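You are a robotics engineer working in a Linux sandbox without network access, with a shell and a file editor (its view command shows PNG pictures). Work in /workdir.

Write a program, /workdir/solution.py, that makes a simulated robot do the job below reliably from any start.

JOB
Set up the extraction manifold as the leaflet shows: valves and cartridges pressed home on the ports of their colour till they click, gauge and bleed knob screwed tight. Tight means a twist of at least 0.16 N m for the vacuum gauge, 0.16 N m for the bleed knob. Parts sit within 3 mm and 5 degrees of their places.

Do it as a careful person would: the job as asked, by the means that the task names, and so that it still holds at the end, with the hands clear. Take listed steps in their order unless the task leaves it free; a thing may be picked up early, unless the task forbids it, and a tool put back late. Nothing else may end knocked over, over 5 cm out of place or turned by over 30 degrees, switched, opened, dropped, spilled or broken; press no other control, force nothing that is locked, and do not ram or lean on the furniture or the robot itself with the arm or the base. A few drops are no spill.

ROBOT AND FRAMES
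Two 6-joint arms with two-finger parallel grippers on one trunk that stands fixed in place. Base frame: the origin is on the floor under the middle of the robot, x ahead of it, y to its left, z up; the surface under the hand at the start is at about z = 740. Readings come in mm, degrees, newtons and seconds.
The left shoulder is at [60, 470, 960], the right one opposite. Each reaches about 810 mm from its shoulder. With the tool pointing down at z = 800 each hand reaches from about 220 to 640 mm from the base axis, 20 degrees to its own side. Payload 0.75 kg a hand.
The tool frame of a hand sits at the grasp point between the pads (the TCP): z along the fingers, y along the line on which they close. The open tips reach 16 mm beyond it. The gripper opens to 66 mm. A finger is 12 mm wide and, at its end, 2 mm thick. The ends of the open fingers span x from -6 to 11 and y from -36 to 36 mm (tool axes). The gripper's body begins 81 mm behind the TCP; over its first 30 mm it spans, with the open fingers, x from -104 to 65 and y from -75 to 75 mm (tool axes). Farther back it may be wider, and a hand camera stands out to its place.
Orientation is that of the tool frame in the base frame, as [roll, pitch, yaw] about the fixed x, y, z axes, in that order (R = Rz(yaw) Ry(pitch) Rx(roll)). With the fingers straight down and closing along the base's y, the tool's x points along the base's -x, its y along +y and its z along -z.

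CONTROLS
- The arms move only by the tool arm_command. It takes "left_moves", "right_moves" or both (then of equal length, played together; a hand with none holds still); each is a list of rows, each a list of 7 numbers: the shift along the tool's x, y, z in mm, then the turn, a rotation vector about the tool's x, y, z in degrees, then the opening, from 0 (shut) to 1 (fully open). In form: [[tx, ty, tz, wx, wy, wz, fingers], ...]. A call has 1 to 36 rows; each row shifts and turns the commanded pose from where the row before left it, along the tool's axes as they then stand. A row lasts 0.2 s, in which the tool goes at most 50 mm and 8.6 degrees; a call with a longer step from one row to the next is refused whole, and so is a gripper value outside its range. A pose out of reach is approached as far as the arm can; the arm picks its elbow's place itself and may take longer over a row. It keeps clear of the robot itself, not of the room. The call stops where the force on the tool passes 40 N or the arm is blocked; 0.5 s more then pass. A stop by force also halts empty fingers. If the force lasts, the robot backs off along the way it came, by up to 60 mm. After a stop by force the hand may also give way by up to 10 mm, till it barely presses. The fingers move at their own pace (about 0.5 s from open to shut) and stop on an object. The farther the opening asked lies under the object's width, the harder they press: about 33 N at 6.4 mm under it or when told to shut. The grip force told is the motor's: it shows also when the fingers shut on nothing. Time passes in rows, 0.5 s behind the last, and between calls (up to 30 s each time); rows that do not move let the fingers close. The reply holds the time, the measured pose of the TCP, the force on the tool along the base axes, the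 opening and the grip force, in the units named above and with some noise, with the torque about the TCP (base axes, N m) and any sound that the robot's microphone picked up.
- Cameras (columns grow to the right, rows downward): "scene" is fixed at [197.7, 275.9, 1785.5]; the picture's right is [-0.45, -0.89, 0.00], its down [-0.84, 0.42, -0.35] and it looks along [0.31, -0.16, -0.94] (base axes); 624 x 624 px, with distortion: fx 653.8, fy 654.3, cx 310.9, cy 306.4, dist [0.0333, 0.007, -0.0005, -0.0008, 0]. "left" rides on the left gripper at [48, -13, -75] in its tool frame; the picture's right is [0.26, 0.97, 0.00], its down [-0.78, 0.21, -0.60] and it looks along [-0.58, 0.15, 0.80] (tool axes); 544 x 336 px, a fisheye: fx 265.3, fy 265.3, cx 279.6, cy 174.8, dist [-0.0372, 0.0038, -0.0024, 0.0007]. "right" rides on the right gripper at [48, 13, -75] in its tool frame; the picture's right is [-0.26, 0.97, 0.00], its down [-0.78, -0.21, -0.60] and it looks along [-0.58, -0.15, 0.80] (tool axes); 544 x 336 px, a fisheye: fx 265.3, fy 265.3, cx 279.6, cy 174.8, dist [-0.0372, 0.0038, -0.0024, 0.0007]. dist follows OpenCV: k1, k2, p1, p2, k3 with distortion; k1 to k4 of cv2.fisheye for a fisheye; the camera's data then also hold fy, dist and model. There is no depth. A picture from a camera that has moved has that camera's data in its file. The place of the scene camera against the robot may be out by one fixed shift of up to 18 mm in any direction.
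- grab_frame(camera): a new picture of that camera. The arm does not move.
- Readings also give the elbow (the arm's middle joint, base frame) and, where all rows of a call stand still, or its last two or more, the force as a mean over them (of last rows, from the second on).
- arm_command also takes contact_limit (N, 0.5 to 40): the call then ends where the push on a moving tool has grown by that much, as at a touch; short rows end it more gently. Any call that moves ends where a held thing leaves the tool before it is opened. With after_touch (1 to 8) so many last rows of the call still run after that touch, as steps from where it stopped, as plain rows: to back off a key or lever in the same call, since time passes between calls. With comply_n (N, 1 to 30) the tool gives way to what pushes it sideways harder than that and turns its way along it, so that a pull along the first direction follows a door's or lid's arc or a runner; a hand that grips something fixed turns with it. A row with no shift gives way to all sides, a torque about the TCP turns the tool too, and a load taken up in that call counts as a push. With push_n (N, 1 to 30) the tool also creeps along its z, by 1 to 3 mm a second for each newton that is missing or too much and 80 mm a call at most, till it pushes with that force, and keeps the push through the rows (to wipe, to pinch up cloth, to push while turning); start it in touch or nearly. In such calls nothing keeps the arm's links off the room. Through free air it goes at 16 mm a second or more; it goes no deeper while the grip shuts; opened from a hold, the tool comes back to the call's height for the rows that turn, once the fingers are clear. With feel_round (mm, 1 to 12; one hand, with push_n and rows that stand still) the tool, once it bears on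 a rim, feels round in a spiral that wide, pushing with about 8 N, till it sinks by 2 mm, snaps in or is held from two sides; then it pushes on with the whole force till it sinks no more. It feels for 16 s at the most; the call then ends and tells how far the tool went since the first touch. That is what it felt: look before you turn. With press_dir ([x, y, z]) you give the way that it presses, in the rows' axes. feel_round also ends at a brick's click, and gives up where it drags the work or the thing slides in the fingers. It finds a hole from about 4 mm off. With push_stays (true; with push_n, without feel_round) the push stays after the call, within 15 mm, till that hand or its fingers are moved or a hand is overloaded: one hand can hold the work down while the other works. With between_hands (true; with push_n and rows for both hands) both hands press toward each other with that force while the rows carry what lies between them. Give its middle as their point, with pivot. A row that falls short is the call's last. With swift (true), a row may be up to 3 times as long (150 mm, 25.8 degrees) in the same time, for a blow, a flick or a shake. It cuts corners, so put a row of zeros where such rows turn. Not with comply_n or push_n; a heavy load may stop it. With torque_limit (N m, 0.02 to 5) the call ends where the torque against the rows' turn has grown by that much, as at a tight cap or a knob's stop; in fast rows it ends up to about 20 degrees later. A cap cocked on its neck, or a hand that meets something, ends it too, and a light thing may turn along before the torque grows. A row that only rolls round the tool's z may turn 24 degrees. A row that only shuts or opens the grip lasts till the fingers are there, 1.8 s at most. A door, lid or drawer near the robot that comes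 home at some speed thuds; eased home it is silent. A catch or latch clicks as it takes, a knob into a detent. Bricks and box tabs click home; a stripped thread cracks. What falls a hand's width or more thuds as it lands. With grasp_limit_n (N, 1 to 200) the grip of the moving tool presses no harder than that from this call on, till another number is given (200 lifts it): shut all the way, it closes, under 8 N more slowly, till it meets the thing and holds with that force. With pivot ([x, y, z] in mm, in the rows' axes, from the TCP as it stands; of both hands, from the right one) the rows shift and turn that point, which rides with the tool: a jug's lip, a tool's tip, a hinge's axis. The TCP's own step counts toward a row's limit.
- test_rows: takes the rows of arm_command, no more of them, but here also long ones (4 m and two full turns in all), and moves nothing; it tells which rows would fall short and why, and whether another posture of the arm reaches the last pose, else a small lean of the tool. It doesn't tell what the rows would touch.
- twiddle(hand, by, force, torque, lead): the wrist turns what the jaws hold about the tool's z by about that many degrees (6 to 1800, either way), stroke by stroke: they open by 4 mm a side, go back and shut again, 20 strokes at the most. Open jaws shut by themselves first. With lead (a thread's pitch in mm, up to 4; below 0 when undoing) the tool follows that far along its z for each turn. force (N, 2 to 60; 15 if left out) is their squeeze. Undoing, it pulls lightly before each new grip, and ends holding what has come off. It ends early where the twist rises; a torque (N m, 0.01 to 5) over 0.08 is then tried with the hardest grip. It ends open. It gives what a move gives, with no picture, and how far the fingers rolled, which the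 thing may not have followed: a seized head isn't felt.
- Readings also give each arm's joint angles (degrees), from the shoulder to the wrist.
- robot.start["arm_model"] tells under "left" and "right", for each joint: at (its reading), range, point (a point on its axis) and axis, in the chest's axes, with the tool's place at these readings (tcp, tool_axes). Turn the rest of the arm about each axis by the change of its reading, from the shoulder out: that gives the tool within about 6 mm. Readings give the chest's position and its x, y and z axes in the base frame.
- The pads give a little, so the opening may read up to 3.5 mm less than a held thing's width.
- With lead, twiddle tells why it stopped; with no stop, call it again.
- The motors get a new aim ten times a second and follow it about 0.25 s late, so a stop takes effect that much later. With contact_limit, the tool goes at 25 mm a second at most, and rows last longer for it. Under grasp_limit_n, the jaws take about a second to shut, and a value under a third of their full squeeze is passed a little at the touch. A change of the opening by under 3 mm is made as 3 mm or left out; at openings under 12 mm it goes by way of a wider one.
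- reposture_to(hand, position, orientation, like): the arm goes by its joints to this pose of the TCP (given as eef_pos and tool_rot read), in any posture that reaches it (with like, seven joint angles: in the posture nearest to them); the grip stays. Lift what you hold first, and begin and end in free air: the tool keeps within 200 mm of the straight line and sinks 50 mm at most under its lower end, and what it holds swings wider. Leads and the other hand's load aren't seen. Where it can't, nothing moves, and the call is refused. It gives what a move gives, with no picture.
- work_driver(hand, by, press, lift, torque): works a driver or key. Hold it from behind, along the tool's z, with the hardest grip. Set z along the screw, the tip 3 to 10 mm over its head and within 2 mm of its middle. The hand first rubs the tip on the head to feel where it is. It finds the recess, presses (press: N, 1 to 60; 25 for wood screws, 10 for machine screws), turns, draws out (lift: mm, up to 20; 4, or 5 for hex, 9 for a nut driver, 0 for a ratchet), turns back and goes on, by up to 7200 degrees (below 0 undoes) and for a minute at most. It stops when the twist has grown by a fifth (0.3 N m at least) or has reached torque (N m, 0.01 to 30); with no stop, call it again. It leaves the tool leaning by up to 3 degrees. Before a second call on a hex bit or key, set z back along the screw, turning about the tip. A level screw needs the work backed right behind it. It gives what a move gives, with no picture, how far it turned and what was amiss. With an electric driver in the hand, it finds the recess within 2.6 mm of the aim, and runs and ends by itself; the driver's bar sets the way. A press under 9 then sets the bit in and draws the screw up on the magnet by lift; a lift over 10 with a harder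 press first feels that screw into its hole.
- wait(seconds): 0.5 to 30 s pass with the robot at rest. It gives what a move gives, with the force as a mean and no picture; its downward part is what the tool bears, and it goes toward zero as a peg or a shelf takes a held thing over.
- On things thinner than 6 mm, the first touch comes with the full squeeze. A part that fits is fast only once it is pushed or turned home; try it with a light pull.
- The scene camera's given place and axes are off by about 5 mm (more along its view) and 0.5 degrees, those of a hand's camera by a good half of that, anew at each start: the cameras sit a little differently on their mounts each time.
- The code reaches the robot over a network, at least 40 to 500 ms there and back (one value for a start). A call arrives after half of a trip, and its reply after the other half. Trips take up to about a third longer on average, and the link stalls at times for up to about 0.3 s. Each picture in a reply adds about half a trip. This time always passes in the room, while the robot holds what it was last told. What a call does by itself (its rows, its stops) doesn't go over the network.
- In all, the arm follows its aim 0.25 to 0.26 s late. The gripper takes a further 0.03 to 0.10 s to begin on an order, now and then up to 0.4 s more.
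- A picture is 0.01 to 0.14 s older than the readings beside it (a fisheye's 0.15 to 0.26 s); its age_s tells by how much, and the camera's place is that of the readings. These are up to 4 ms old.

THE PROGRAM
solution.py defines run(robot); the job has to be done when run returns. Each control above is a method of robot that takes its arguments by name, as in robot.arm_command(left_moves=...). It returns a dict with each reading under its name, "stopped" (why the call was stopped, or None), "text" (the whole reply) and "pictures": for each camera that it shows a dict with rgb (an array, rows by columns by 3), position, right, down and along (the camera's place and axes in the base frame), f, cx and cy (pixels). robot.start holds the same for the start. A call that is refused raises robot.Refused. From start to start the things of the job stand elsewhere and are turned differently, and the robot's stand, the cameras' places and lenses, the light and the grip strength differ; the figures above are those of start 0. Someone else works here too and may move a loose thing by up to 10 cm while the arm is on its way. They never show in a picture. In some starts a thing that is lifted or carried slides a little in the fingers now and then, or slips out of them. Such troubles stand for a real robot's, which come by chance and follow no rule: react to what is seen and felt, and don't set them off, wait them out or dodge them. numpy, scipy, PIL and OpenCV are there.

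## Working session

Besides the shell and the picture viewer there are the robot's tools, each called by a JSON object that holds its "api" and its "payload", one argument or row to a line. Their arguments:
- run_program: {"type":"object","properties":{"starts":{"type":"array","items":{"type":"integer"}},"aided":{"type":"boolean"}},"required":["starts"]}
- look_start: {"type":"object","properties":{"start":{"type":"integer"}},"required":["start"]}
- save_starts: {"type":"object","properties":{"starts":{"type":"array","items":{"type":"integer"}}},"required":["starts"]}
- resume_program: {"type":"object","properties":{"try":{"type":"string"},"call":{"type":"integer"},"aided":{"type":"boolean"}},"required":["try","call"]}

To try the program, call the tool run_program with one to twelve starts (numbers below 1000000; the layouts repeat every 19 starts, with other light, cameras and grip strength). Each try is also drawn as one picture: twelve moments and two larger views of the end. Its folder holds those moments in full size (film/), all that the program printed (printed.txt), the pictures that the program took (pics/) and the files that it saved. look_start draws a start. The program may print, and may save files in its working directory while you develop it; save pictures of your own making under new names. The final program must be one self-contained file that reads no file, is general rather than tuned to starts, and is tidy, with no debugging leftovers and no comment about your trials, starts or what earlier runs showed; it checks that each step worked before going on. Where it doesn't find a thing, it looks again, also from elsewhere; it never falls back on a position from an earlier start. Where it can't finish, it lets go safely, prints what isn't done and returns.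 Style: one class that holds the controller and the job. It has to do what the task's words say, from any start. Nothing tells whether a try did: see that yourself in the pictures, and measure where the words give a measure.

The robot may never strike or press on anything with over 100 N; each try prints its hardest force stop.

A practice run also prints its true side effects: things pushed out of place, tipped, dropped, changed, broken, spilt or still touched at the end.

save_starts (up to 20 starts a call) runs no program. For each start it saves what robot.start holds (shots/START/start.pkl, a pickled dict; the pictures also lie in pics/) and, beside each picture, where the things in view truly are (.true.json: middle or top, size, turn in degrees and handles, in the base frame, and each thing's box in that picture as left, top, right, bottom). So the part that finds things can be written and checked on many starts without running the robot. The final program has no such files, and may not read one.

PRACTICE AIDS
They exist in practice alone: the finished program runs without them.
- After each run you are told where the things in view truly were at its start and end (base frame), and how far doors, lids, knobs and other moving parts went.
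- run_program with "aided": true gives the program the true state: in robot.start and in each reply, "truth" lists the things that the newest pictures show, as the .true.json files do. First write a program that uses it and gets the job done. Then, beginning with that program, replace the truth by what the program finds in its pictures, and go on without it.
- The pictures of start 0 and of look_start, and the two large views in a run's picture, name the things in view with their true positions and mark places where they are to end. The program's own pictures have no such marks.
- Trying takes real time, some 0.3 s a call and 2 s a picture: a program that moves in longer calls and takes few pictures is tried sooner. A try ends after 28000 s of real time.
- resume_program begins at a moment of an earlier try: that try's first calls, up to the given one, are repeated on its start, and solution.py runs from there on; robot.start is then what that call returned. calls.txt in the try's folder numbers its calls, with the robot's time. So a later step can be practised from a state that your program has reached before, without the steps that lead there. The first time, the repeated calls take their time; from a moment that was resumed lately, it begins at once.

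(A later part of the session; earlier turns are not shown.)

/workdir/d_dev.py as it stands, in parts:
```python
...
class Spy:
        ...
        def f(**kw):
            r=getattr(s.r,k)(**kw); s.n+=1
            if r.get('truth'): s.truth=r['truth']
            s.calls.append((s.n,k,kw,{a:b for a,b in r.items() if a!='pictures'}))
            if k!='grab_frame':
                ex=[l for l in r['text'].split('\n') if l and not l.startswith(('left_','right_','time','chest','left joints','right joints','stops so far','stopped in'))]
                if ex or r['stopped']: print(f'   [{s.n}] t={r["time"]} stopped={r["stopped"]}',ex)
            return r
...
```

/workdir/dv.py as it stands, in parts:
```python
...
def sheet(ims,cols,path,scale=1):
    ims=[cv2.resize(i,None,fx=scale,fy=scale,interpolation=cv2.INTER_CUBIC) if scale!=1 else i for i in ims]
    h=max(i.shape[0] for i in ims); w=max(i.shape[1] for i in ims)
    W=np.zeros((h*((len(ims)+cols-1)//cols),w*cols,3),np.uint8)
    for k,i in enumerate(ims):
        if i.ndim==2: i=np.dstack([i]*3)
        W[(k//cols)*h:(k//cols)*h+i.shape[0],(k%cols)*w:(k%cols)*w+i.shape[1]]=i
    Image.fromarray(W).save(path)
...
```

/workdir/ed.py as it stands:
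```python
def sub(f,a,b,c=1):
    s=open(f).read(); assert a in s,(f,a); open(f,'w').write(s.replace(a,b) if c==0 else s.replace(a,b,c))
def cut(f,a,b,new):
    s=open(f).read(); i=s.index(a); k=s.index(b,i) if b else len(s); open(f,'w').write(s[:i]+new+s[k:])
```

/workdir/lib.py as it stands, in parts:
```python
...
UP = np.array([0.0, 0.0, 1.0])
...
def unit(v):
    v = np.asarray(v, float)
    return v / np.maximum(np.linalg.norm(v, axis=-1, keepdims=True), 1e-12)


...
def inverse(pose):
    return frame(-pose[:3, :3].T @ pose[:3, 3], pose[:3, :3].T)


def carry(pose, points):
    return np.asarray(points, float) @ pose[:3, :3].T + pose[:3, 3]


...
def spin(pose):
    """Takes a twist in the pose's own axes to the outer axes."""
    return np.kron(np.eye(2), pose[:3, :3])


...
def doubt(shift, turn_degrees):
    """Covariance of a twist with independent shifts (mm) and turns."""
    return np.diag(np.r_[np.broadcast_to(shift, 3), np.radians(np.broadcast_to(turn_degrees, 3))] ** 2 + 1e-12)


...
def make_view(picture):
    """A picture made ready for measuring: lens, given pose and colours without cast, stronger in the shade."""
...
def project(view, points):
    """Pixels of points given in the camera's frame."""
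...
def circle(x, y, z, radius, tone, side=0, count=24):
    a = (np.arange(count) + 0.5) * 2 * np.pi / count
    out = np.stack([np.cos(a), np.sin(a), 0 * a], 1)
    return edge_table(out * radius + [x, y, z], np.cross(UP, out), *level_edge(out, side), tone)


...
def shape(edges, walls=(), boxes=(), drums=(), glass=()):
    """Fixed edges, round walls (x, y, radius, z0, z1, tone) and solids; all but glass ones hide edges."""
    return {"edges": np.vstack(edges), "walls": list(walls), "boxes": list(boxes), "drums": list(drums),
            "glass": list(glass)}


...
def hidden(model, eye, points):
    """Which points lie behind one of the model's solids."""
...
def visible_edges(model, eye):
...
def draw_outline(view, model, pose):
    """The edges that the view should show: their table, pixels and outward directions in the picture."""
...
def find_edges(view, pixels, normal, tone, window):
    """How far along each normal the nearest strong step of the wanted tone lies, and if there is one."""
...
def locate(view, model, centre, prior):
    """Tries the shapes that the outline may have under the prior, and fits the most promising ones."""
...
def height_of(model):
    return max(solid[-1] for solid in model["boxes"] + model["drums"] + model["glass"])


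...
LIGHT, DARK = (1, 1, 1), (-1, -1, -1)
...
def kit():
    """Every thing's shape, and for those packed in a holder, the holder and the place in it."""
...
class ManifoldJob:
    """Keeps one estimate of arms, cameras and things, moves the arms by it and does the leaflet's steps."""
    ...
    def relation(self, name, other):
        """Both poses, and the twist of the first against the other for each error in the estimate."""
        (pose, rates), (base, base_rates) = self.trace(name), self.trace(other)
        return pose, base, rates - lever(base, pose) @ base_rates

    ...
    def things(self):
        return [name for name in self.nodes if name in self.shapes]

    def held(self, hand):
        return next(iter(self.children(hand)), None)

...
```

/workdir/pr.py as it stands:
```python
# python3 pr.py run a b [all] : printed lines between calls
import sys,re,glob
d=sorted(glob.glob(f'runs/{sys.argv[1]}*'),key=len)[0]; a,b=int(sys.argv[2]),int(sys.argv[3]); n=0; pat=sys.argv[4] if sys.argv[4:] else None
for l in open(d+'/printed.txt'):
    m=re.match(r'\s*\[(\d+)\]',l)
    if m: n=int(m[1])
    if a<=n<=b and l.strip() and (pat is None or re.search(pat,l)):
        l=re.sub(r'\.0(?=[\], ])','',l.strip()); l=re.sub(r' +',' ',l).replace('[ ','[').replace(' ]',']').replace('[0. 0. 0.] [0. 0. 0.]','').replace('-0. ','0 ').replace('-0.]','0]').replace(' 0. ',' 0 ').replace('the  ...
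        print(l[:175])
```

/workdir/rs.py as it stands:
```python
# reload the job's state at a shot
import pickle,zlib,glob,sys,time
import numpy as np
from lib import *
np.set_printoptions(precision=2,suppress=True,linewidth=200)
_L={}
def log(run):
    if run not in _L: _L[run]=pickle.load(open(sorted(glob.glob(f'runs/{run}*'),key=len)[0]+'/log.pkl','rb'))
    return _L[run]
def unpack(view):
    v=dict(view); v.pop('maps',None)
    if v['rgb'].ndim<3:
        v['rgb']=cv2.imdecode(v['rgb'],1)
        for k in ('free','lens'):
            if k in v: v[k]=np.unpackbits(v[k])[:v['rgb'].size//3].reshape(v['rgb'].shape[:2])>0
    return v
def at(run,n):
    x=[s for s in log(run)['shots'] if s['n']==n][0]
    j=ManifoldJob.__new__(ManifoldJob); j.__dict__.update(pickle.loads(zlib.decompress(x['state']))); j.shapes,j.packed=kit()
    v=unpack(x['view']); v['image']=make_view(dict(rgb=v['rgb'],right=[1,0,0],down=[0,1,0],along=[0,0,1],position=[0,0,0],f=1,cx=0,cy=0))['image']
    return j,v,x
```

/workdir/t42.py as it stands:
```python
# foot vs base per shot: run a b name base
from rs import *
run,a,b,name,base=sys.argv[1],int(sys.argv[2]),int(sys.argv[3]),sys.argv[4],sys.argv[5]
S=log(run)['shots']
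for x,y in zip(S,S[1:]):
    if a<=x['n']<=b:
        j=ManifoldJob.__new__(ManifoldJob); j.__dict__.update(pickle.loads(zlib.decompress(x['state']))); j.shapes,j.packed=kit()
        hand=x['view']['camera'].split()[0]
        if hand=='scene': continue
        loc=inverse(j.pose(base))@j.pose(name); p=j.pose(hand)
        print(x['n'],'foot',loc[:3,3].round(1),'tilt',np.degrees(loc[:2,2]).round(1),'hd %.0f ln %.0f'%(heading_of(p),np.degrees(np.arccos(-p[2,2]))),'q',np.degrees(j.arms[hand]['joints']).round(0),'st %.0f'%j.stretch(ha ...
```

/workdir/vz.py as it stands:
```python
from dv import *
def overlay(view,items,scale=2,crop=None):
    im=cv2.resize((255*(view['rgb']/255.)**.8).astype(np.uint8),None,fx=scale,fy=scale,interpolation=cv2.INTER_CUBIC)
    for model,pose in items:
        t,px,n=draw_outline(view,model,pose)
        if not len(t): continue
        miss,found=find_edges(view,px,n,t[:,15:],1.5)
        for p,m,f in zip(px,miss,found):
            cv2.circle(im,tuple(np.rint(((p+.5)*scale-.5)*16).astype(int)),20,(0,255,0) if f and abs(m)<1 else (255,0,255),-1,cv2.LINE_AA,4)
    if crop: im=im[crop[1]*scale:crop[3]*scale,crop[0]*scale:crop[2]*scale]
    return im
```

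View /workdir/v/a.png

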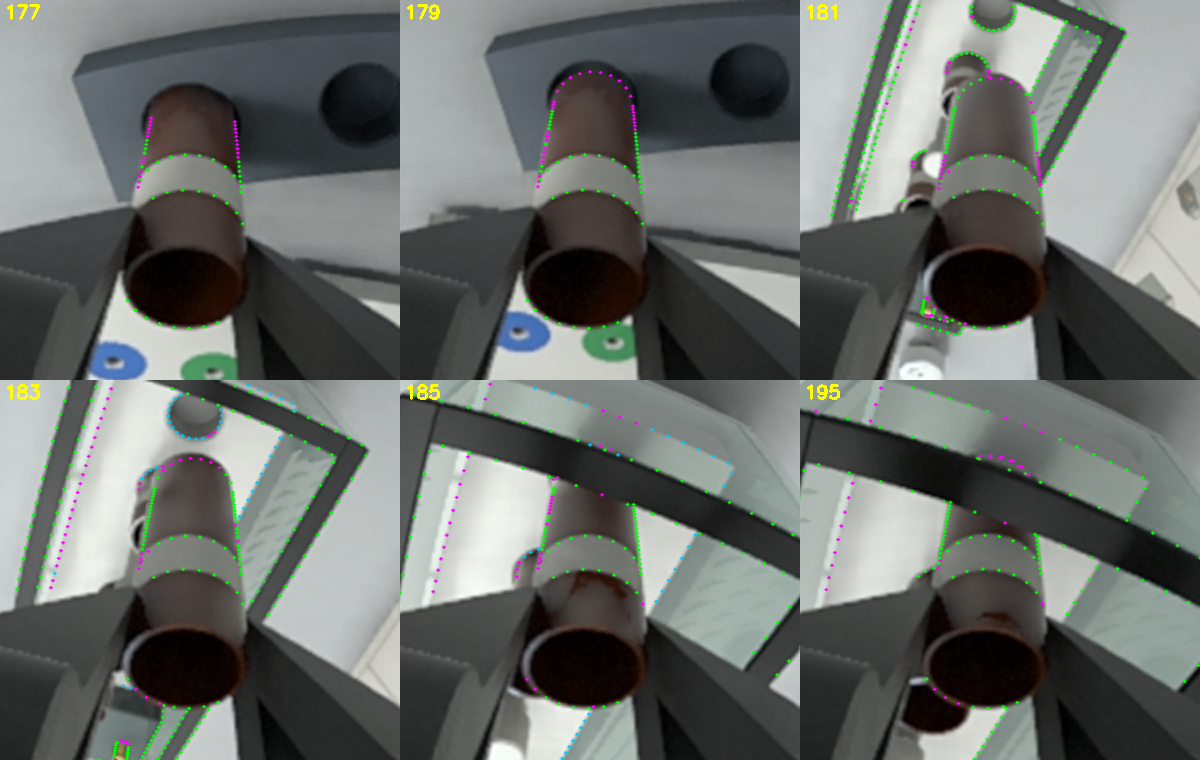

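```bash
cd /workdir && cat > t43.py <<'E'
import re,glob,sys
import numpy as np
for d in sorted(glob.glob(f'runs/{sys.argv[1]}_start*'),key=lambda d:int(d.split('start')[1])):
    prev={}; out=[]
    for l in open(d+'/printed.txt'):
        m=re.match(r'\s*\[(\d+)\] (left|right) +([a-z 0-9]+): (ok|FAIL) (.*?) \[(.*?)\] \[(.*?)\] true \[(.*?)\] yaw (\S+) tilt (\S+) z .* est-true \[(.*?)\]',l)
        if not m: continue
        n=int(m[1]); name=m[3]; f=lambda s:np.array(s.replace(',',' ').split(),float); dx,dr,et=f(m[6]),f(m[7]),f(m[11]); tilt=float(m[10])
        if name in('tank','rack') and m[4]=='FAIL': continue
        p=prev.get(name)
        if p and n-p[0]<14 and m[4]=='ok' and (np.linalg.norm(dx)>1.5 or np.linalg.norm(dr[:2])>1.3): out.append(f"{n} {name} {m[5]} dx{dx} dr{dr} tilt {p[2]:.0f}>{tilt:.0f} d(e-t){(et-p[1]).round(1)}")
        if p and n-p[0]<14 and m[4]=='FAIL' and (np.linalg.norm(et-p[1])>3 or abs(tilt-p[2])>2): out.append(f"{n} {name} FAIL {m[5]} tilt {p[2]:.0f}>{tilt:.0f} d(e-t){(et-p[1]).round(1)}")
        prev[name]=(n,et,tilt)
    print(d,len(out)); [print('  ',re.sub(r' +',' ',o).replace('[ ','[')) for o in out[:7]]
E
python3 t43.py 035
```

```text
runs/035_start1 19
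   37 rack 0.38/56/s0 0.91/137/s3 dx[-0.3 0.2 -2.9] dr[0.2 0.2 1.2] tilt 0>0 d(e-t)[-2. -1.3 -1.5]
   90 vial 1 0.64/51/s0 0.78/62/s0 dx[1.4 -0.4 0.5] dr[-0.5 -1.5 -0. ] tilt 1>1 d(e-t)[-0.2 -0.1 -0.5]
   98 vial 1 0.69/56/s0 0.82/66/s0 dx[1.6 -0.6 -0. ] dr[-0.7 -1.5 -0.2] tilt 1>1 d(e-t)[-0.5 -1.1 0.6]
   170 vial 3 0.76/61/s0 0.90/72/s0 dx[1.5 -0.5 0.1] dr[-0.4 -1.5 0.1] tilt 1>1 d(e-t)[0.5 0.1 0.6]
   204 vial 4 0.36/29/s0 0.66/54/s1 dx[-0.4 2.1 -2.1] dr[1.7 0.4 -0.1] tilt 1>3 d(e-t)[0.1 0.8 1.1]
   208 vial 4 0.62/44/s0 0.84/59/s0 dx[1.4 -1. -0.1] dr[-0.9 -1.2 0.3] tilt 1>1 d(e-t)[0.4 0.2 0.3]
   344 knob FAIL 0.32/10/s0 0.28/8/s1 tilt 0>0 d(e-t)[-6. 4. 0.]
runs/035_start2 5
   113 vial 1 0.37/11/s0 0.67/20/s1 dx[0.1 -1.4 -1.4] dr[-1.4 -0.2 -0. ] tilt 0>0 d(e-t)[0. -0.7 -1. ]
   115 vial 1 0.88/57/s3 0.88/57/s2 dx[-2.6 2.1 -1.9] dr[2.6 3.3 0.6] tilt 0>0 d(e-t)[-0.3 -0.3 -2. ]
   198 vial 3 0.59/48/s0 0.73/60/s0 dx[2.4 -0.3 -0.1] dr[-0.2 -2.1 0.2] tilt 0>1 d(e-t)[0.6 0.4 -0.1]
   237 vial 3 0.69/55/s0 0.82/66/s0 dx[2.2 -0.6 -0. ] dr[-0.5 -2. 0. ] tilt 1>1 d(e-t)[1.1 0.7 0.1]
   769 green valve 0.68/28/s0 0.90/35/s0 dx[0.9 0.4 0.3] dr[1. -2.2 -0.1] tilt 0>0 d(e-t)[2.3 -1.9 0.7]
runs/035_start3 10
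   112 vial 1 0.46/24/s2 0.79/41/s4 dx[-2.4 -1.8 -0.7] dr[0.9 2. -1.2] tilt 0>1 d(e-t)[0.8 -0.8 -1.5]
   122 vial 1 0.65/55/s0 0.77/65/s0 dx[0.4 -1.6 -0.1] dr[-1.2 -0.3 -0. ] tilt 1>1 d(e-t)[-1.1 -0.3 -2.6]
   144 vial 1 FAIL 0.59/44/s0 0.59/44/s0 tilt 1>0 d(e-t)[-0.8 1.1 3.4]
   168 vial 1 0.47/39/s2 0.66/54/s1 dx[-2.3 -0.4 0.5] dr[0.4 1.8 -0.7] tilt 0>0 d(e-t)[-1.1 -0.4 -0.1]
   211 vial 2 0.72/58/s1 0.85/69/s0 dx[1.3 -0.2 0.2] dr[-0.3 -1.3 0.2] tilt 1>1 d(e-t)[1.8 -0.8 -1. ]
   215 vial 2 0.73/59/s0 0.90/73/s0 dx[1.7 -0.7 0.1] dr[-0.7 -1.6 0.4] tilt 0>1 d(e-t)[0.4 0.5 0.6]
   251 vial 3 0.75/60/s0 0.89/71/s0 dx[1.4 -0.3 0.1] dr[-0.4 -1.4 -0. ] tilt 1>1 d(e-t)[0.6 -0.4 0.5]
runs/035_start4 3
   158 vial 3 0.68/55/s0 0.87/71/s1 dx[2.1 -0.7 -0.7] dr[-0.5 -1.8 0.4] tilt 1>1 d(e-t)[0.2 0.2 -0.3]
   302 gauge 0.53/31/s0 0.66/38/s0 dx[1. 0. 0.2] dr[0.5 -2. 0.1] tilt 0>0 d(e-t)[0.3 -0.8 0.3]
   306 gauge 0.43/25/s0 0.62/36/s1 dx[-1.1 -1. 0. ] dr[-1.7 2.2 -0.3] tilt 0>2 d(e-t)[-0.5 -0.7 0.4]
runs/035_start5 6
   127 vial 2 0.58/48/s0 0.75/62/s1 dx[3.1 -1.7 -0.2] dr[-1.4 -2.5 -0.1] tilt 0>1 d(e-t)[1.4 -1.1 0.5]
   172 vial 2 0.39/32/s0 0.71/59/s1 dx[-2.4 2.5 0.2] dr[2. 1.9 0.4] tilt 9>10 d(e-t)[-0.2 1. -0.3]
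   204 vial 2 0.66/54/s0 0.78/64/s0 dx[-1.9 1.6 0.3] dr[1.5 1.7 -0.6] tilt 8>7 d(e-t)[-0.7 0.6 -0.2]
   255 vial 2 FAIL 0.55/42/s2 0.62/48/s6 tilt 7>0 d(e-t)[2.4 -1.1 5.2]
   278 vial 3 0.61/50/s0 0.72/59/s0 dx[2.8 -0.8 -0.2] dr[-0.7 -2.4 -0. ] tilt 1>1 d(e-t)[1.8 -1.4 -0.2]
   353 vial 3 0.66/55/s0 0.84/69/s0 dx[-2.5 0.8 0.1] dr[0.7 2.3 -0.3] tilt 5>6 d(e-t)[-1.7 -0.3 -0.2]
runs/035_start6 9
   115 vial 2 0.70/58/s0 0.92/76/s0 dx[2.3 -1.2 0. ] dr[-1.2 -2.1 -0. ] tilt 0>1 d(e-t)[0.5 0.9 -1.5]
   138 vial 2 0.67/56/s0 0.82/68/s1 dx[-2.1 2.1 0.1] dr[2. 2. -0.2] tilt 6>7 d(e-t)[-1.2 0.6 -0.4]
   180 vial 3 0.73/60/s0 0.89/72/s0 dx[1.9 -0.3 -0. ] dr[-0.3 -1.8 0.1] tilt 1>1 d(e-t)[0.5 1.2 0. ]
   212 vial 4 0.66/55/s0 0.80/66/s0 dx[1.9 -0.2 0.3] dr[-0.3 -1.9 -0.2] tilt 1>1 d(e-t)[1. 0.2 0.2]
   214 vial 4 0.56/46/s0 0.77/64/s0 dx[-1.5 1. 0.1] dr[0.8 1.4 0.2] tilt 1>2 d(e-t)[-1. -0.2 -0.8]
   227 vial 4 0.44/14/s0 0.66/21/s0 dx[-0.3 -1.9 -0. ] dr[-1.7 0.2 -0.2] tilt 1>1 d(e-t)[-0.9 -0.7 -0.2]
   336 gauge 0.60/33/s1 0.77/43/s1 dx[1.4 0.4 0.2] dr[0.3 -2.4 -0.2] tilt 0>0 d(e-t)[0.3 0. 0. ]
runs/035_start7 4
   190 vial 4 0.56/45/s0 0.68/55/s1 dx[2.9 0.3 -0.2] dr[0.2 -2.5 -0. ] tilt 0>0 d(e-t)[1.2 -0.2 0.1]
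   192 vial 4 0.59/48/s1 0.84/67/s1 dx[-1.4 2. -0. ] dr[1.9 1.3 -0.1] tilt 0>3 d(e-t)[-0.5 -1.2 -0.4]
   517 red valve 0.54/22/s0 0.69/27/s1 dx[0.7 -0.1 -0.1] dr[-0. -1.5 0. ] tilt 1>1 d(e-t)[0.1 -0.2 -1.1]
   820 red cartridge 0.12/4/s0 0.70/21/s2 dx[0.8 -0.4 -2.4] dr[-0.3 -1.1 0.1] tilt 0>3 d(e-t)[0. -0.4 0.8]
runs/035_start8 20
   148 vial 3 0.73/59/s0 0.85/69/s0 dx[2.3 -0.7 -0.2] dr[-0.6 -2.1 0.1] tilt 1>1 d(e-t)[0.8 -0.2 0.2]
   179 vial 4 0.63/52/s0 0.80/66/s0 dx[2.5 -0.1 0.1] dr[-0. -2.3 0.1] tilt 1>1 d(e-t)[0.6 -0.8 -0.4]
   181 vial 4 0.71/57/s2 0.83/67/s0 dx[-1.2 1.4 -0. ] dr[1.4 1. -0.3] tilt 1>2 d(e-t)[-1.4 -2.4 -1.1]
   291 knob FAIL 0.19/6/s0 0.25/8/s0 tilt 0>0 d(e-t)[-4. 4. 0.]
   297 knob FAIL 0.32/11/s0 0.41/14/s0 tilt 0>0 d(e-t)[-4. 0. 0.]
   330 knob FAIL 0.07/2/s0 0.16/5/s1 tilt 0>0 d(e-t)[-2. 3. 0.]
   336 knob FAIL 0.00/0/s0 0.03/1/s0 tilt 0>0 d(e-t)[-3. 0. 0.]
runs/035_start9 8
   120 vial 2 0.61/50/s0 0.78/63/s0 dx[1.9 -1.3 -0.3] dr[-1. -1.5 -0. ] tilt 0>1 d(e-t)[2.2 -1.4 -1.8]
   124 vial 2 0.70/56/s0 0.85/68/s0 dx[1.6 -1. -0.2] dr[-0.9 -1.4 0.1] tilt 1>0 d(e-t)[0.9 0.3 0. ]
   147 vial 2 0.52/42/s0 0.81/66/s1 dx[-3.5 3.7 0.4] dr[3.3 3.1 -0.4] tilt 8>8 d(e-t)[-1.8 1.1 -0.2]
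   173 vial 3 0.56/45/s0 0.77/60/s1 dx[2.9 0.5 -0.3] dr[0.4 -2.6 0. ] tilt 1>1 d(e-t)[1.8 0.8 -0.5]
   175 vial 3 0.71/55/s0 0.83/65/s0 dx[-2.3 0.2 0.1] dr[0.2 2. -0.2] tilt 1>2 d(e-t)[-0.2 -2.1 -0.4]
   179 vial 3 0.73/57/s0 0.88/69/s0 dx[1.6 -0.3 -0. ] dr[-0.2 -1.5 0.4] tilt 1>1 d(e-t)[-0.1 0.5 0.2]
   728 green valve 0.63/26/s1 0.82/33/s0 dx[0.2 0.7 0.3] dr[1.7 -0.6 0. ] tilt 2>1 d(e-t)[0.3 0.4 0.2]
runs/035_start10 12
   147 vial 3 0.74/62/s0 0.88/73/s0 dx[1.7 -0.1 -0.1] dr[-0.1 -1.6 0.1] tilt 1>1 d(e-t)[0.5 0.7 -2.1]
   181 vial 4 0.57/46/s0 0.68/54/s0 dx[0.8 -1.9 -0. ] dr[-1.8 -0.7 -0.2] tilt 0>1 d(e-t)[1.2 0.5 -0.5]
   273 vial 4 0.61/30/s0 0.74/37/s1 dx[-1.2 2.7 0.3] dr[2.6 1.2 0.4] tilt 5>4 d(e-t)[-0.5 0.5 1.3]
   301 vial 4 0.65/50/s0 0.85/68/s1 dx[1.5 -1.8 -0.5] dr[-1.5 -1.3 0.3] tilt 2>1 d(e-t)[0.2 0.4 -0.5]
   444 vial 4 0.66/23/s0 0.80/28/s0 dx[-0.4 -1.6 -0.2] dr[-1.3 0.3 -0.2] tilt 1>1 d(e-t)[0.2 -0.9 0.3]
   877 yellow valve 0.49/19/s1 0.62/24/s1 dx[1.4 -0.8 0.6] dr[-2.2 -2.4 -0.4] tilt 6>5 d(e-t)[0.7 -0.1 0.4]
   879 yellow valve FAIL 0.51/20/s0 0.51/20/s0 tilt 5>2 d(e-t)[0.2 -0.1 -0.1]
runs/035_start11 2
   94 vial 1 FAIL 0.53/39/s5 0.59/43/s2 tilt 2>0 d(e-t)[1.6 0. 4.4]
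   153 vial 3 0.72/59/s0 0.85/70/s0 dx[2. -0.5 -0. ] dr[-0.4 -1.9 0.2] tilt 0>0 d(e-t)[0.7 0.6 -0.7]
runs/035_start12 4
   130 vial 2 0.69/55/s0 0.86/69/s0 dx[1.6 -0.5 -0.1] dr[-0.4 -1.5 0.1] tilt 1>1 d(e-t)[0.4 0.2 -0.7]
   166 vial 3 0.66/54/s0 0.77/63/s0 dx[2.2 -0.5 0.1] dr[-0.6 -2.1 -0.1] tilt 0>0 d(e-t)[0.9 0. -0.8]
   198 vial 4 0.63/52/s0 0.77/63/s0 dx[1.7 -0.2 0.1] dr[-0.2 -1.6 0.1] tilt 0>0 d(e-t)[0. -0.3 0.3]
   215 vial 4 0.50/16/s0 0.72/23/s1 dx[-0.5 -3. 0. ] dr[-2.7 0.5 -0.3] tilt 2>1 d(e-t)[0. -0.6 0.9]
```

```bash
cd /workdir && python3 t42.py 035_start5 120 260 'vial 2' rack | cut -c1-130 > /tmp/a; python3 pr.py 035_start5 120 260 'vial 2:' | sed -E 's/^\[([0-9]+)\].*: (ok|FAIL) (.*)s[0-9]+ .*true (\[[^]]*\]).*tilt ([0-9]+).*/\1 \2 \4 T\5/' > /tmp/b; join <(sort /tmp/a) <(sort /tmp/b) | sed -E 's/ +/ /g' | cut -c1-170
```

```text
121 foot [ 8.5 -29.7 181.5] tilt [ 0. -0.4] hd -45 ln 20 q [41. 40. 42. 3. 80. -2.] st 584 F [-6.0, 4.5, -3.4] ok [502, 62, 969] T1
123 foot [ 27. -5.8 119.2] tilt [ 0.1 -0.1] hd -45 ln 20 q [41. 50. 36. 3. 77. -2.] st 592 F [11.8, -9.7, 3.7] ok [527, 44, 907] T0
125 foot [34.9 0.4 44.2] tilt [-0.1 -0.2] hd -45 ln 20 q [41. 54. 42. 3. 67. -3.] st 584 F [0.8, -1.1, 0.1] ok [533, 37, 832] T0
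127 foot [34.3 -1.8 33.9] tilt [-0. -0.] hd -45 ln 19 q [41. 54. 44. 4. 65. -3.] st 582 F [7.4, -7.1, 0.7] ok [531, 38, 821] T1
138 foot [35.3 -0.2 29.4] tilt [-1.3 -2.2] hd -45 ln 19 q [41. 54. 44. 4. 65. -3.] st 581 F [-0.5, -0.4, 8.0] ok [530, 38, 817] T2
140 foot [34.5 -0.5 39.9] tilt [-0.3 -0.4] hd -45 ln 17 q [41. 58. 35. 4. 72. -2.] st 592 F [-12.3, 11.6, -2.1] ok [530, 39, 827] T4
147 foot [35.5 -0.2 28.4] tilt [-0.4 -0.5] hd -45 ln 17 q [41. 58. 36. 4. 71. -2.] st 591 F [-8.6, 7.5, 5.9] ok [530, 38, 817] T7
149 foot [35.2 -0.1 30.2] tilt [0.1 0. ] hd -45 ln 17 q [41. 59. 33. 4. 73. -2.] st 594 F [5.6, -4.5, 0.4] ok [530, 39, 818] T8
160 foot [36.3 0.4 28.5] tilt [-0.2 -0.3] hd -45 ln 17 q [41. 59. 34. 4. 72. -3.] st 592 F [14.1, -12.3, 13.9] ok [530, 38, 817] T8
162 foot [34.3 -0.7 34.6] tilt [0.1 0.3] hd -45 ln 17 q [41. 59. 33. 4. 74. -3.] st 594 F [-11.0, 8.5, -2.1] ok [530, 40, 823] T9
172 foot [34.6 0.6 28.2] tilt [-0.1 -0.3] hd -45 ln 17 q [41. 58. 35. 4. 71. -3.] st 591 F [12.5, -11.4, 12.1] ok [530, 40, 817] T10
174 foot [34.3 -2. 28.8] tilt [ 0.1 -0. ] hd -45 ln 20 q [41. 55. 44. 4. 65. -3.] st 581 F [10.1, -9.3, 0.5] ok [528, 39, 817] T7
186 foot [31.3 -5. 29.3] tilt [0.7 0.2] hd -45 ln 19 q [41. 54. 44. 4. 65. -3.] st 580 F [-13.6, 12.6, 0.2] ok [526, 42, 817] T8
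188 foot [31.3 -3.7 29. ] tilt [0.3 0.1] hd -45 ln 19 q [41. 54. 44. 4. 64. -3.] st 579 F [16.1, -13.6, 1.2] ok [527, 42, 817] T8
202 foot [30.2 -5. 35.5] tilt [ 0.5 -0.2] hd -46 ln 19 q [41. 53. 45. 4. 64. -3.] st 578 F [5.9, -4.6, 2.6] ok [526, 43, 823] T8
204 foot [37.7 2.3 42.2] tilt [-0.4 -0.7] hd -45 ln 20 q [41. 55. 41. 4. 66. -3.] st 585 F [-2.0, 1.3, 0.1] ok [533, 36, 830] T7
218 foot [36.3 0. 28.7] tilt [1.3 1.1] hd -45 ln 20 q [41. 56. 42. 4. 65. -3.] st 583 F [-9.2, 8.2, 3.1] ok [532, 36, 816] T8
220 foot [29.7 -5.1 29.2] tilt [0.3 0.2] hd -45 ln 21 q [41. 51. 51. 4. 59. -3.] st 570 F [13.7, -11.7, 1.5] ok [527, 43, 817] T7
232 foot [30.1 -5.5 29.8] tilt [0.5 0.1] hd -45 ln 21 q [41. 51. 50. 4. 59. -3.] st 570 F [-7.0, 6.2, 1.9] ok [526, 42, 817] T7
234 foot [37.3 0.9 36.7] tilt [-0.1 -0.3] hd -45 ln 22 q [41. 53. 46. 4. 61. -3.] st 577 F [-3.8, 3.2, -1.1] ok [532, 36, 824] T6
247 foot [38.5 4.9 25.4] tilt [ 0.1 -0.6] hd -45 ln 22 q [41. 55. 45. 4. 61. -3.] st 579 F [-1.3, 1.2, 4.8] ok [536, 35, 813] T7
255 foot [37.9 4.2 9.6] tilt [-0.4 -0.4] hd -45 ln 22 q [41. 43. 51. 5. 66. -3.] st 568 F [10.0, -7.6, 1.4] FAIL [533, 37, 792] T0
```

```bash
cd /workdir && python3 show.py 035_start5 125 138 140 147 160 172 s=2 crop=200,0,400,190 c=3
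```

```text
(no output)
```

View /workdir/v/a.png

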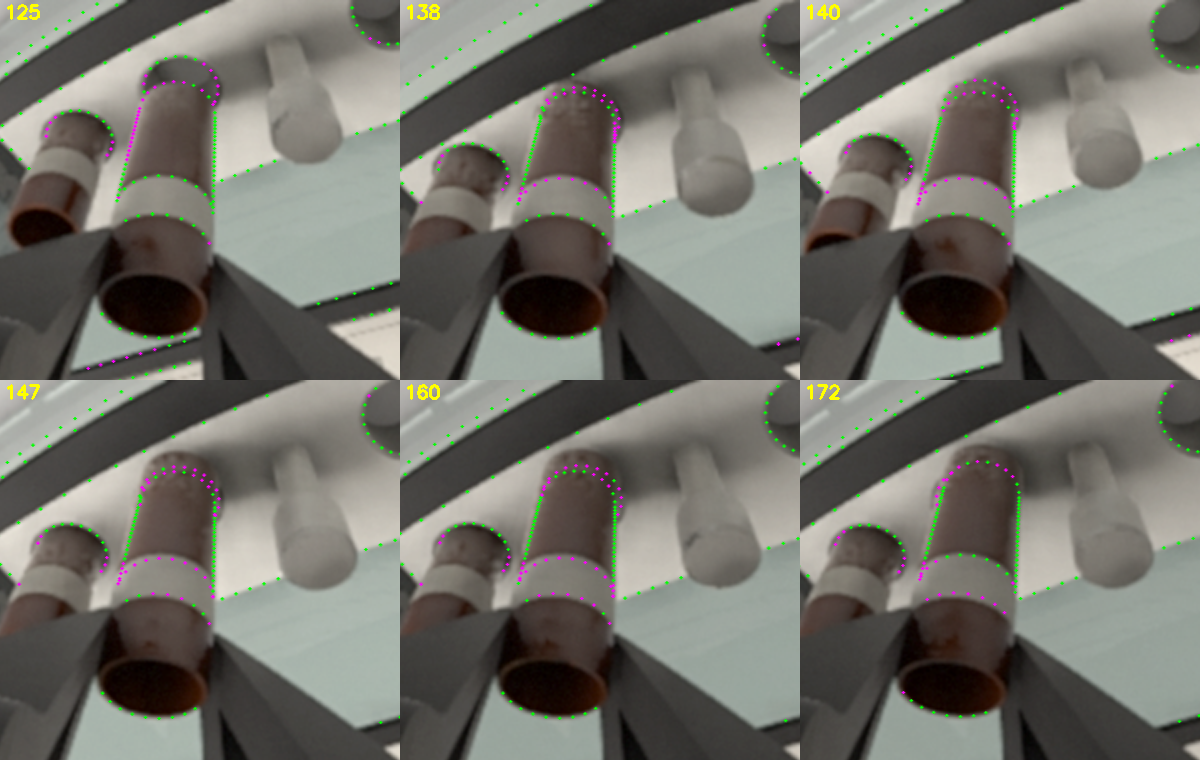

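```bash
cd /workdir && python3 pr.py 035_start8 173 186 'vial 4:' | cut -c1-150; python3 show.py 035_start8 175 177 179 181 s=4 crop=250,20,345,175 c=4
```

```text
[177] left vial 4: ok 0.61/37/s0 0.70/42/s0 [0 -0.1 0] [0.3 0 0.] true [596, 272, 782] yaw -94 tilt 1 z [746, 818] e-t [0.8 -1.6 -0.1]
[179] left vial 4: ok 0.63/52/s0 0.80/66/s0 [2.5 -0.1 0.1] [0 -2.3 0.1] true [596, 273, 802] yaw -93 tilt 1 z [766, 838] e-t [1.4 -2.4 -0.5]
[181] left vial 4: ok 0.71/57/s2 0.83/67/s0 [-1.2 1.4 0] [1.4 1. -0.3] true [522, 158, 967] yaw -161 tilt 2 z [930, 1003] e-t [0. -4.8 -1.6]
[183] left vial 4: ok 0.68/54/s0 0.69/55/s0 [0.1 -0.1 -0.1] [0 0 -0.1] true [534, 144, 906] yaw -161 tilt 1 z [869, 942] e-t [0.5 -4.2 -1.2]
[185] left vial 4: ok 0.74/56/s0 0.75/57/s0 [0. 0 0.1] [-0.1 0 -0.1] true [534, 143, 832] yaw -161 tilt 0 z [796, 869] e-t [-0.1 -4. 0.1]
```

View /workdir/v/a.png

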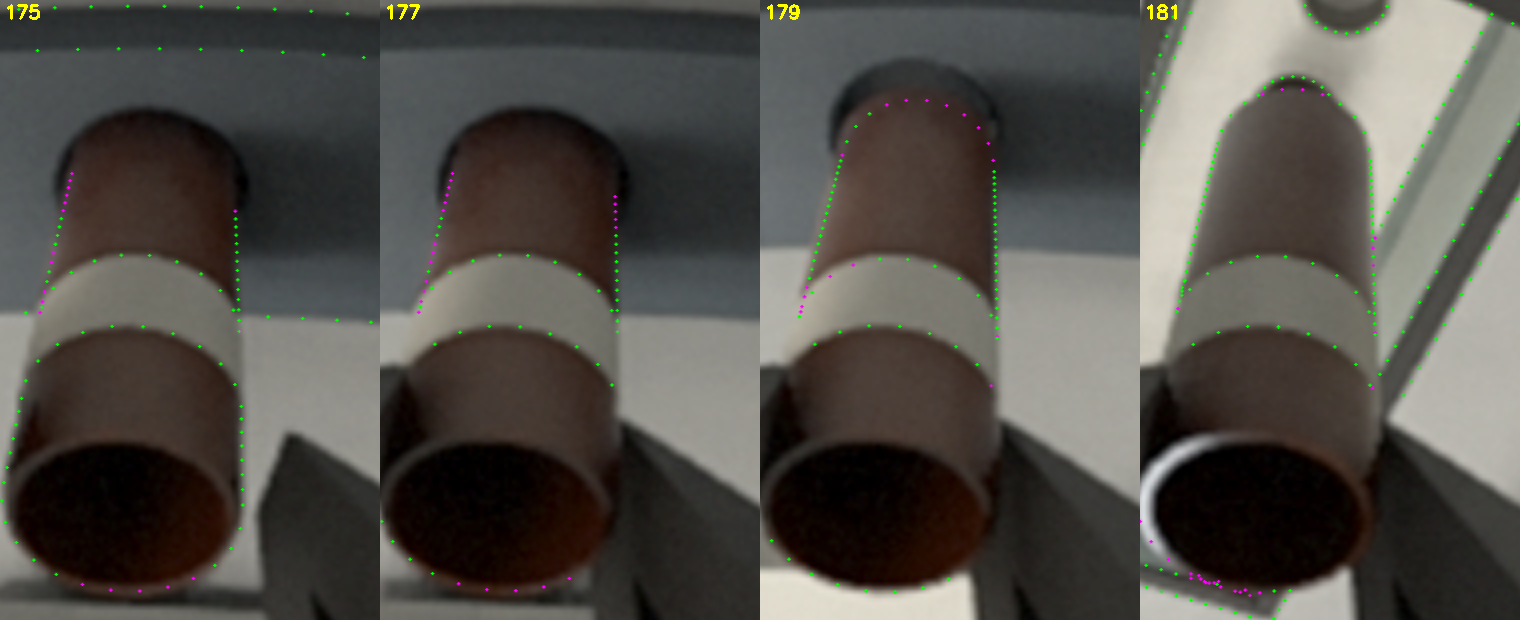

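```bash
cd /workdir && cat > bx.py <<'E'
# extract held-thing shots: python3 bx.py 035
from rs import *
import rs
TN={'vial':'amber vial','rack':'vial rack','lid':'manifold lid','valve':'flow valve','cartridge':'extraction cartridge','gauge':'vacuum gauge','knob':'bleed knob'}
out=[]
for d in sorted(glob.glob(f'runs/{sys.argv[1]}_start*')):
    run=d.split('/')[1]
    for x in log(run)['shots']:
        hand=x['view']['camera'].split()[0]
        if hand=='scene': continue
        j=ManifoldJob.__new__(ManifoldJob); j.__dict__.update(pickle.loads(zlib.decompress(x['state']))); j.shapes,j.packed=kit()
        name=j.held(hand)
        if not name: continue
        kind=[k for k in TN if k in name][0]; T=[t for t in x['truth'] if t['name']==TN[kind]]
        if not T: continue
        c=carry(j.pose(name),UP*height_of(j.shapes[name])/2); t=min(T,key=lambda t:np.linalg.norm(c-t['centre']))
        if np.linalg.norm(c-t['centre'])>15: continue
        pose,cam,link=j.relation(name,hand+' camera')
        out.append(dict(run=run,n=x['n'],name=name,kind=kind,view=x['view'],pose=pose,cam=cam,prior=link@j.spread@link.T,local=j.nodes[name]['local'],t=t,
            others={o:j.pose(o) for o in j.things() if o!=name and np.linalg.norm(j.pose(o)[:3,3]-pose[:3,3])<300}))
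    rs._L.clear()
for kind in TN:
    b=[o for o in out if o['kind']==kind]; pickle.dump(b,open(f'B_{kind}.pkl','wb')); print(kind,len(b))
E
time python3 bx.py 035; cat > bb.py <<'E'
from rs import *
import lib
from multiprocessing import Pool
def view_of(b):
    v=unpack(b['view']); v['image']=make_view(dict(rgb=v['rgb'],right=[1,0,0],down=[0,1,0],along=[0,0,1],position=[0,0,0],f=1,cx=0,cy=0))['image']; v['pose']=b['cam']; return v
SH=kit()[0]
def outline(b,model,pose):
    eye=b['cam'][:3,3]; table=visible_edges(model,carry(inverse(pose),eye))
    for o,p in b['others'].items():
        back=inverse(p); table=table[~hidden(SH[o],carry(back,eye),carry(back@pose,table[:,:3]))]
    return shape([table])
def slip(b,s,t):
    j=ManifoldJob.__new__(ManifoldJob); j.nodes={'x':{'local':b['local']}}; return spin(b['pose'])@j.slip('x',s,t)@spin(b['pose']).T
def tilt(p): return np.degrees(np.arccos(min(p[2,2],1)))
def one(b,model,s=2.0,t=4.0):
    v=view_of(b); return locate(v,outline(b,model,b['pose']),b['pose'],b['prior']+doubt(0.08,0.04)+slip(b,s,t))
def bench(B,model,tag,s=2.0,t=4.0):
    global _f
    def _f(i):
        f=one(B[i],model,s,t); return (tilt(f['pose']),f['share'],f['count']) if f else (np.nan,0,0)
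    _f.__qualname__='_f'
    with Pool(2) as p: R=np.array(p.map(_f,range(len(B))))
    T=np.array([b['t']['tilt'] for b in B]); e=R[:,0]-T; big=T>=4
    print(tag,'n',len(B),'share %.2f'%R[:,1].mean(),'| small tilts: |e|>1.5 %.2f >2.5 %.2f mean %.2f'%((abs(e[~big])>1.5).mean(),(abs(e[~big])>2.5).mean(),np.nanmean(e[~big])),'| big (%d): |e|>1.5 %.2f >2.5 %.2f mean %.2f'%(big.sum(),(abs(e[big])>1.5).mean(),(abs(e[big])>2.5).mean(),np.nanmean(e[big])) if big.any() else '',flush=True)
    return R,T
E
cat > t44.py <<'E'
from bb import *
B=pickle.load(open('B_vial.pkl','rb'))[::3]
def vial(tone=DARK,mouth=None,top=10.8):
    edges = [circle(0, 0, 72, top, tone, -1), circle(0, 0, 45.8, 10.9, LIGHT, 1), circle(0, 0, 58.3, 10.9, DARK, 1), circle(0, 0, 0, 10.8, tone, 1)]
    if mouth: edges.append(circle(0,0,72,mouth,DARK,0))
    return shape(edges, [(0, 0, 10.85, 58.3, 72, tone), (0, 0, 10.85, 1, 45.8, tone)], drums=[(0, 0, 11, 0, 72)])
A=(0.6,-0.6,-1)
bench(B,vial(),'old'); bench(B,vial(A),'amber'); bench(B,vial(A,9.7),'amber+mouth')
E
time python3 t44.py
```

```text
vial 455
rack 76
lid 118
valve 226
cartridge 178
gauge 56
knob 72
old n 152 share 0.76 | small tilts: |e|>1.5 0.11 >2.5 0.04 mean -0.13 | big (15): |e|>1.5 0.80 >2.5 0.73 mean -3.92
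amber n 152 share 0.79 | small tilts: |e|>1.5 0.09 >2.5 0.04 mean -0.15 | big (15): |e|>1.5 0.60 >2.5 0.40 mean -2.49
amber+mouth n 152 share 0.69 | small tilts: |e|>1.5 0.08 >2.5 0.01 mean -0.05 | big (15): |e|>1.5 0.53 >2.5 0.33 mean -2.29
real	0m36.537s
user	0m33.780s
sys	0m1.059s

real	0m37.862s
user	1m9.036s
sys	0m4.901s
```

```bash
cd /workdir && cat >> bb.py <<'E'
def residuals(B,groups,walls,drums,window=4):
    # groups: dict name -> edge table; prints median miss in px and found share per group after the fit
    model=shape(list(groups.values()),walls,drums=drums); out={}
    for b in B:
        f=one(b,model,1.0,2.0)
        if not f: continue
        v=view_of(b)
        for k,m in list({k:shape([g],drums=drums) for k,g in groups.items()}.items())+[(f'wall{i}',shape([np.zeros((0,18))],[w],drums=drums)) for i,w in enumerate(walls)]:
            o=outline(b,m,f['pose'])
            if not len(o['edges']): continue
            t,px,n=draw_outline(v,o,f['pose'])
            if len(t): miss,ok=find_edges(v,px,n,t[:,15:],window); out.setdefault(k,[]).append((np.median(miss[ok]) if ok.any() else np.nan,ok.mean(),len(t),(ok&(abs(miss)<1)).mean()))
    for k,r in out.items(): r=np.array(r); print(f'  {k}: miss {np.nanmedian(r[:,0]):.2f} iqr {np.subtract(*np.nanpercentile(r[:,0],[75,25])):.2f} found {r[:,1].mean():.2f} good {r[:,3].mean():.2f} n {r[:,2].mean():.0f}')
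E
cat > t45.py <<'E'
from bb import *
B=[b for b in pickle.load(open('B_vial.pkl','rb')) if b['t']['tilt']<=1][::6]; print(len(B))
A=(0.6,-0.6,-1)
for mouth in (9.7,9.0):
    g=dict(top=circle(0,0,72,10.8,A,-1),low=circle(0,0,45.8,10.9,LIGHT,1),up=circle(0,0,58.3,10.9,DARK,1),foot=circle(0,0,0,10.8,A,1),mouthN=circle(0,0,72,mouth,DARK,0)[:], )
    residuals(B,g,[(0,0,10.85,58.3,72,A),(0,0,10.85,1,45.8,A)],[(0,0,11,0,72)])
E
python3 t45.py; cat > t46.py <<'E'
from bb import *
exec(open('vz.py').read())
B=[b for b in pickle.load(open('B_vial.pkl','rb'))][7::38]
ims=[]
for b in B:
    v=view_of(b); c=project(v,carry(inverse(b['cam'])@b['pose'],UP*45)).astype(int); im=(255*(v['rgb']/255.)**.6).astype(np.uint8)[max(c[1]-62,0):c[1]+88,c[0]-42:c[0]+42]; ims.append(cv2.resize(im,(252,450),interpolation=cv2.INTER_CUBIC))
sheet(ims,6,'v/a.png')
E
python3 t46.py
```

```text
52
  top: miss -0.27 iqr 0.36 found 0.95 good 0.81 n 8
  low: miss 0.01 iqr 0.16 found 0.94 good 0.87 n 10
  up: miss 0.14 iqr 0.18 found 1.00 good 0.94 n 8
  mouthN: miss 1.12 iqr 1.18 found 0.71 good 0.27 n 15
  wall1: miss -0.30 iqr 0.26 found 0.97 good 0.72 n 40
  foot: miss -0.29 iqr 0.69 found 0.93 good 0.61 n 10
  wall0: miss -1.55 iqr 0.53 found 1.00 good 0.00 n 1
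  top: miss -0.19 iqr 0.30 found 0.96 good 0.84 n 8
  low: miss -0.01 iqr 0.18 found 0.94 good 0.87 n 10
  up: miss 0.06 iqr 0.18 found 1.00 good 0.96 n 8
  mouthN: miss 2.40 iqr 1.16 found 0.85 good 0.16 n 12
  wall1: miss -0.26 iqr 0.25 found 0.98 good 0.72 n 40
  foot: miss -0.23 iqr 0.44 found 0.93 good 0.62 n 10
  wall0: miss -1.47 iqr 0.60 found 1.00 good 0.50 n 1
```

View /workdir/v/a.png

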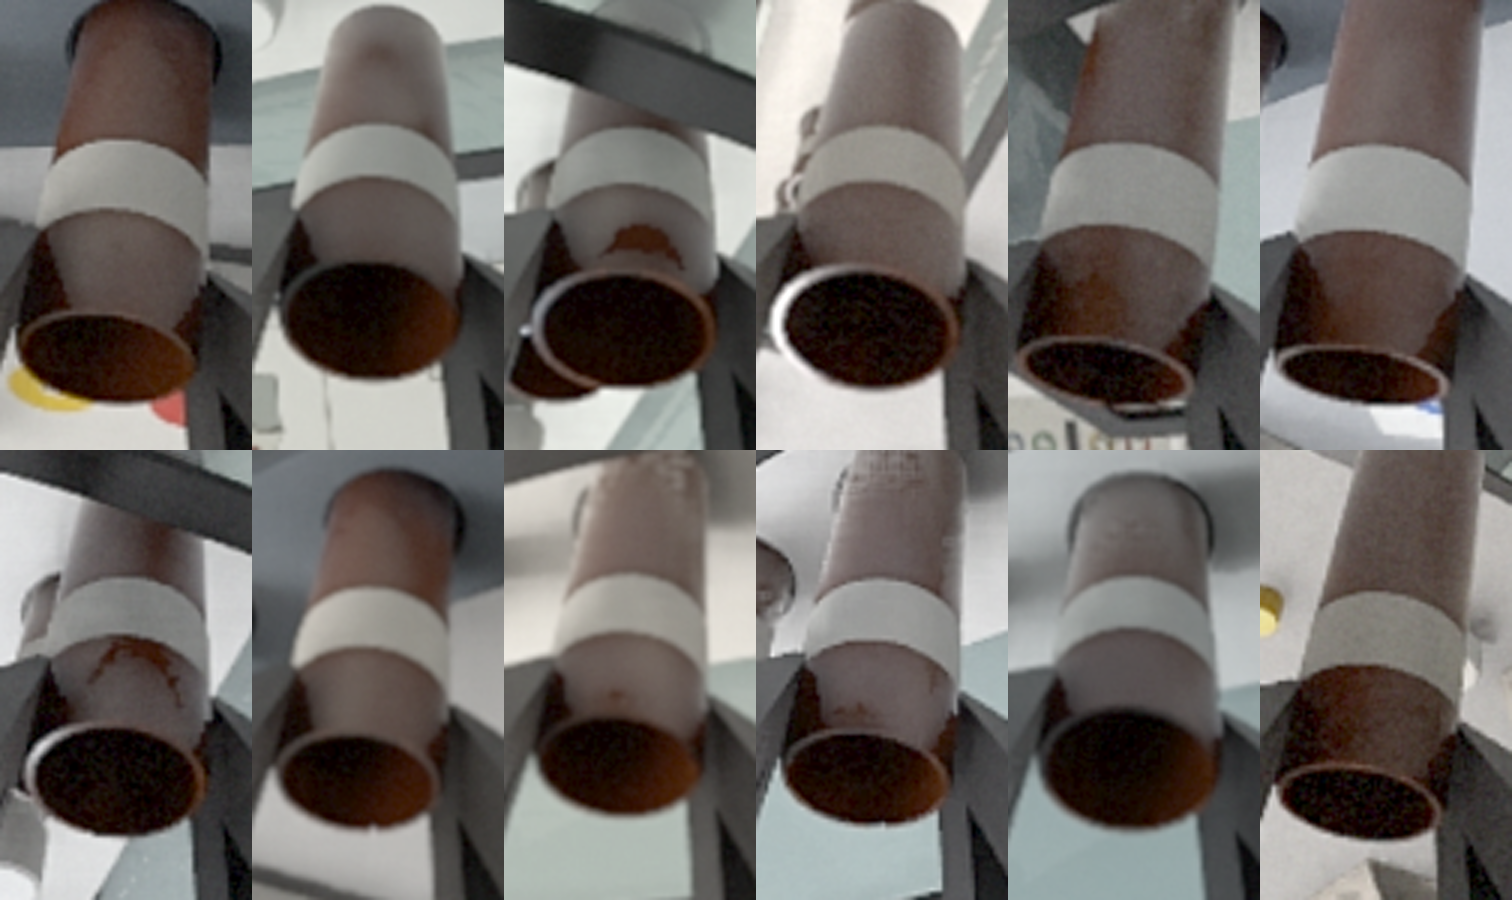

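```bash
cd /workdir && cat > t45.py <<'E'
from bb import *
B=[b for b in pickle.load(open('B_vial.pkl','rb')) if b['t']['tilt']<=1][::8]; print(len(B))
A=(0.6,-0.6,-1)
def near(c,tone=DARK):
    c=c.copy(); c[:,12:15]=unit(c[:,:3]*[1,1,0]); return c
def far(c):
    c=c.copy(); c[:,12:15]=-unit(c[:,:3]*[1,1,0]); return c
for mouth,z in ((10.2,72),(10.0,72.4)):
    g=dict(top=circle(0,0,z,10.8,A,-1,40),low=circle(0,0,45.8,10.9,LIGHT,1,40),up=circle(0,0,58.3,10.9,DARK,1,40),foot=circle(0,0,0,10.8,A,1),mouthN=near(circle(0,0,z,mouth,DARK,0,40)),mouthF=far(circle(0,0,z,mouth,DARK,0,40)))
    residuals(B,g,[(0,0,10.85,1,45.8,A)],[(0,0,11,0,72)],3)
E
python3 t45.py
```

```text
39
  top: miss -0.44 iqr 0.25 found 0.93 good 0.83 n 14
  low: miss 0.03 iqr 0.14 found 0.93 good 0.87 n 18
  up: miss 0.19 iqr 0.16 found 0.99 good 0.95 n 13
  mouthN: miss -2.42 iqr 0.67 found 0.26 good 0.01 n 10
  mouthF: miss 0.32 iqr 0.30 found 0.94 good 0.84 n 14
  wall0: miss -0.38 iqr 0.48 found 0.97 good 0.67 n 41
  foot: miss -0.35 iqr 0.41 found 0.86 good 0.53 n 10
  top: miss -0.86 iqr 0.34 found 0.91 good 0.51 n 15
  low: miss -0.09 iqr 0.18 found 0.93 good 0.87 n 18
  up: miss 0.07 iqr 0.23 found 0.99 good 0.96 n 13
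  mouthN: miss -1.47 iqr 0.58 found 0.39 good 0.07 n 8
  mouthF: miss 0.14 iqr 0.40 found 0.96 good 0.85 n 15
  wall0: miss -0.44 iqr 0.36 found 0.97 good 0.67 n 41
  foot: miss -0.40 iqr 0.51 found 0.88 good 0.54 n 10
```

```bash
cd /workdir && python3 - <<'E'
from ed import *
sub('t45.py',"((10.2,72),(10.0,72.4))","((9.2,72),(9.5,72))"); sub('t45.py',"circle(0,0,z,10.8,A,-1,40)","circle(0,0,z,10.7,A,-1,40)"); sub('t45.py',",mouthF=far(circle(0,0,z,mouth,DARK,0,40))","")
E
python3 t45.py
```

```text
39
  top: miss -0.15 iqr 0.25 found 0.95 good 0.87 n 14
  low: miss 0.00 iqr 0.10 found 0.93 good 0.88 n 18
  up: miss 0.11 iqr 0.12 found 0.99 good 0.95 n 13
  mouthN: miss -0.32 iqr 0.49 found 0.65 good 0.58 n 6
  wall0: miss -0.34 iqr 0.48 found 0.97 good 0.68 n 41
  foot: miss -0.15 iqr 0.71 found 0.87 good 0.57 n 10
  top: miss -0.14 iqr 0.25 found 0.96 good 0.88 n 14
  low: miss 0.01 iqr 0.10 found 0.93 good 0.87 n 18
  up: miss 0.11 iqr 0.10 found 0.99 good 0.96 n 13
  mouthN: miss -0.92 iqr 0.48 found 0.43 good 0.19 n 8
  wall0: miss -0.34 iqr 0.50 found 0.97 good 0.68 n 41
  foot: miss -0.14 iqr 0.54 found 0.87 good 0.57 n 10
```

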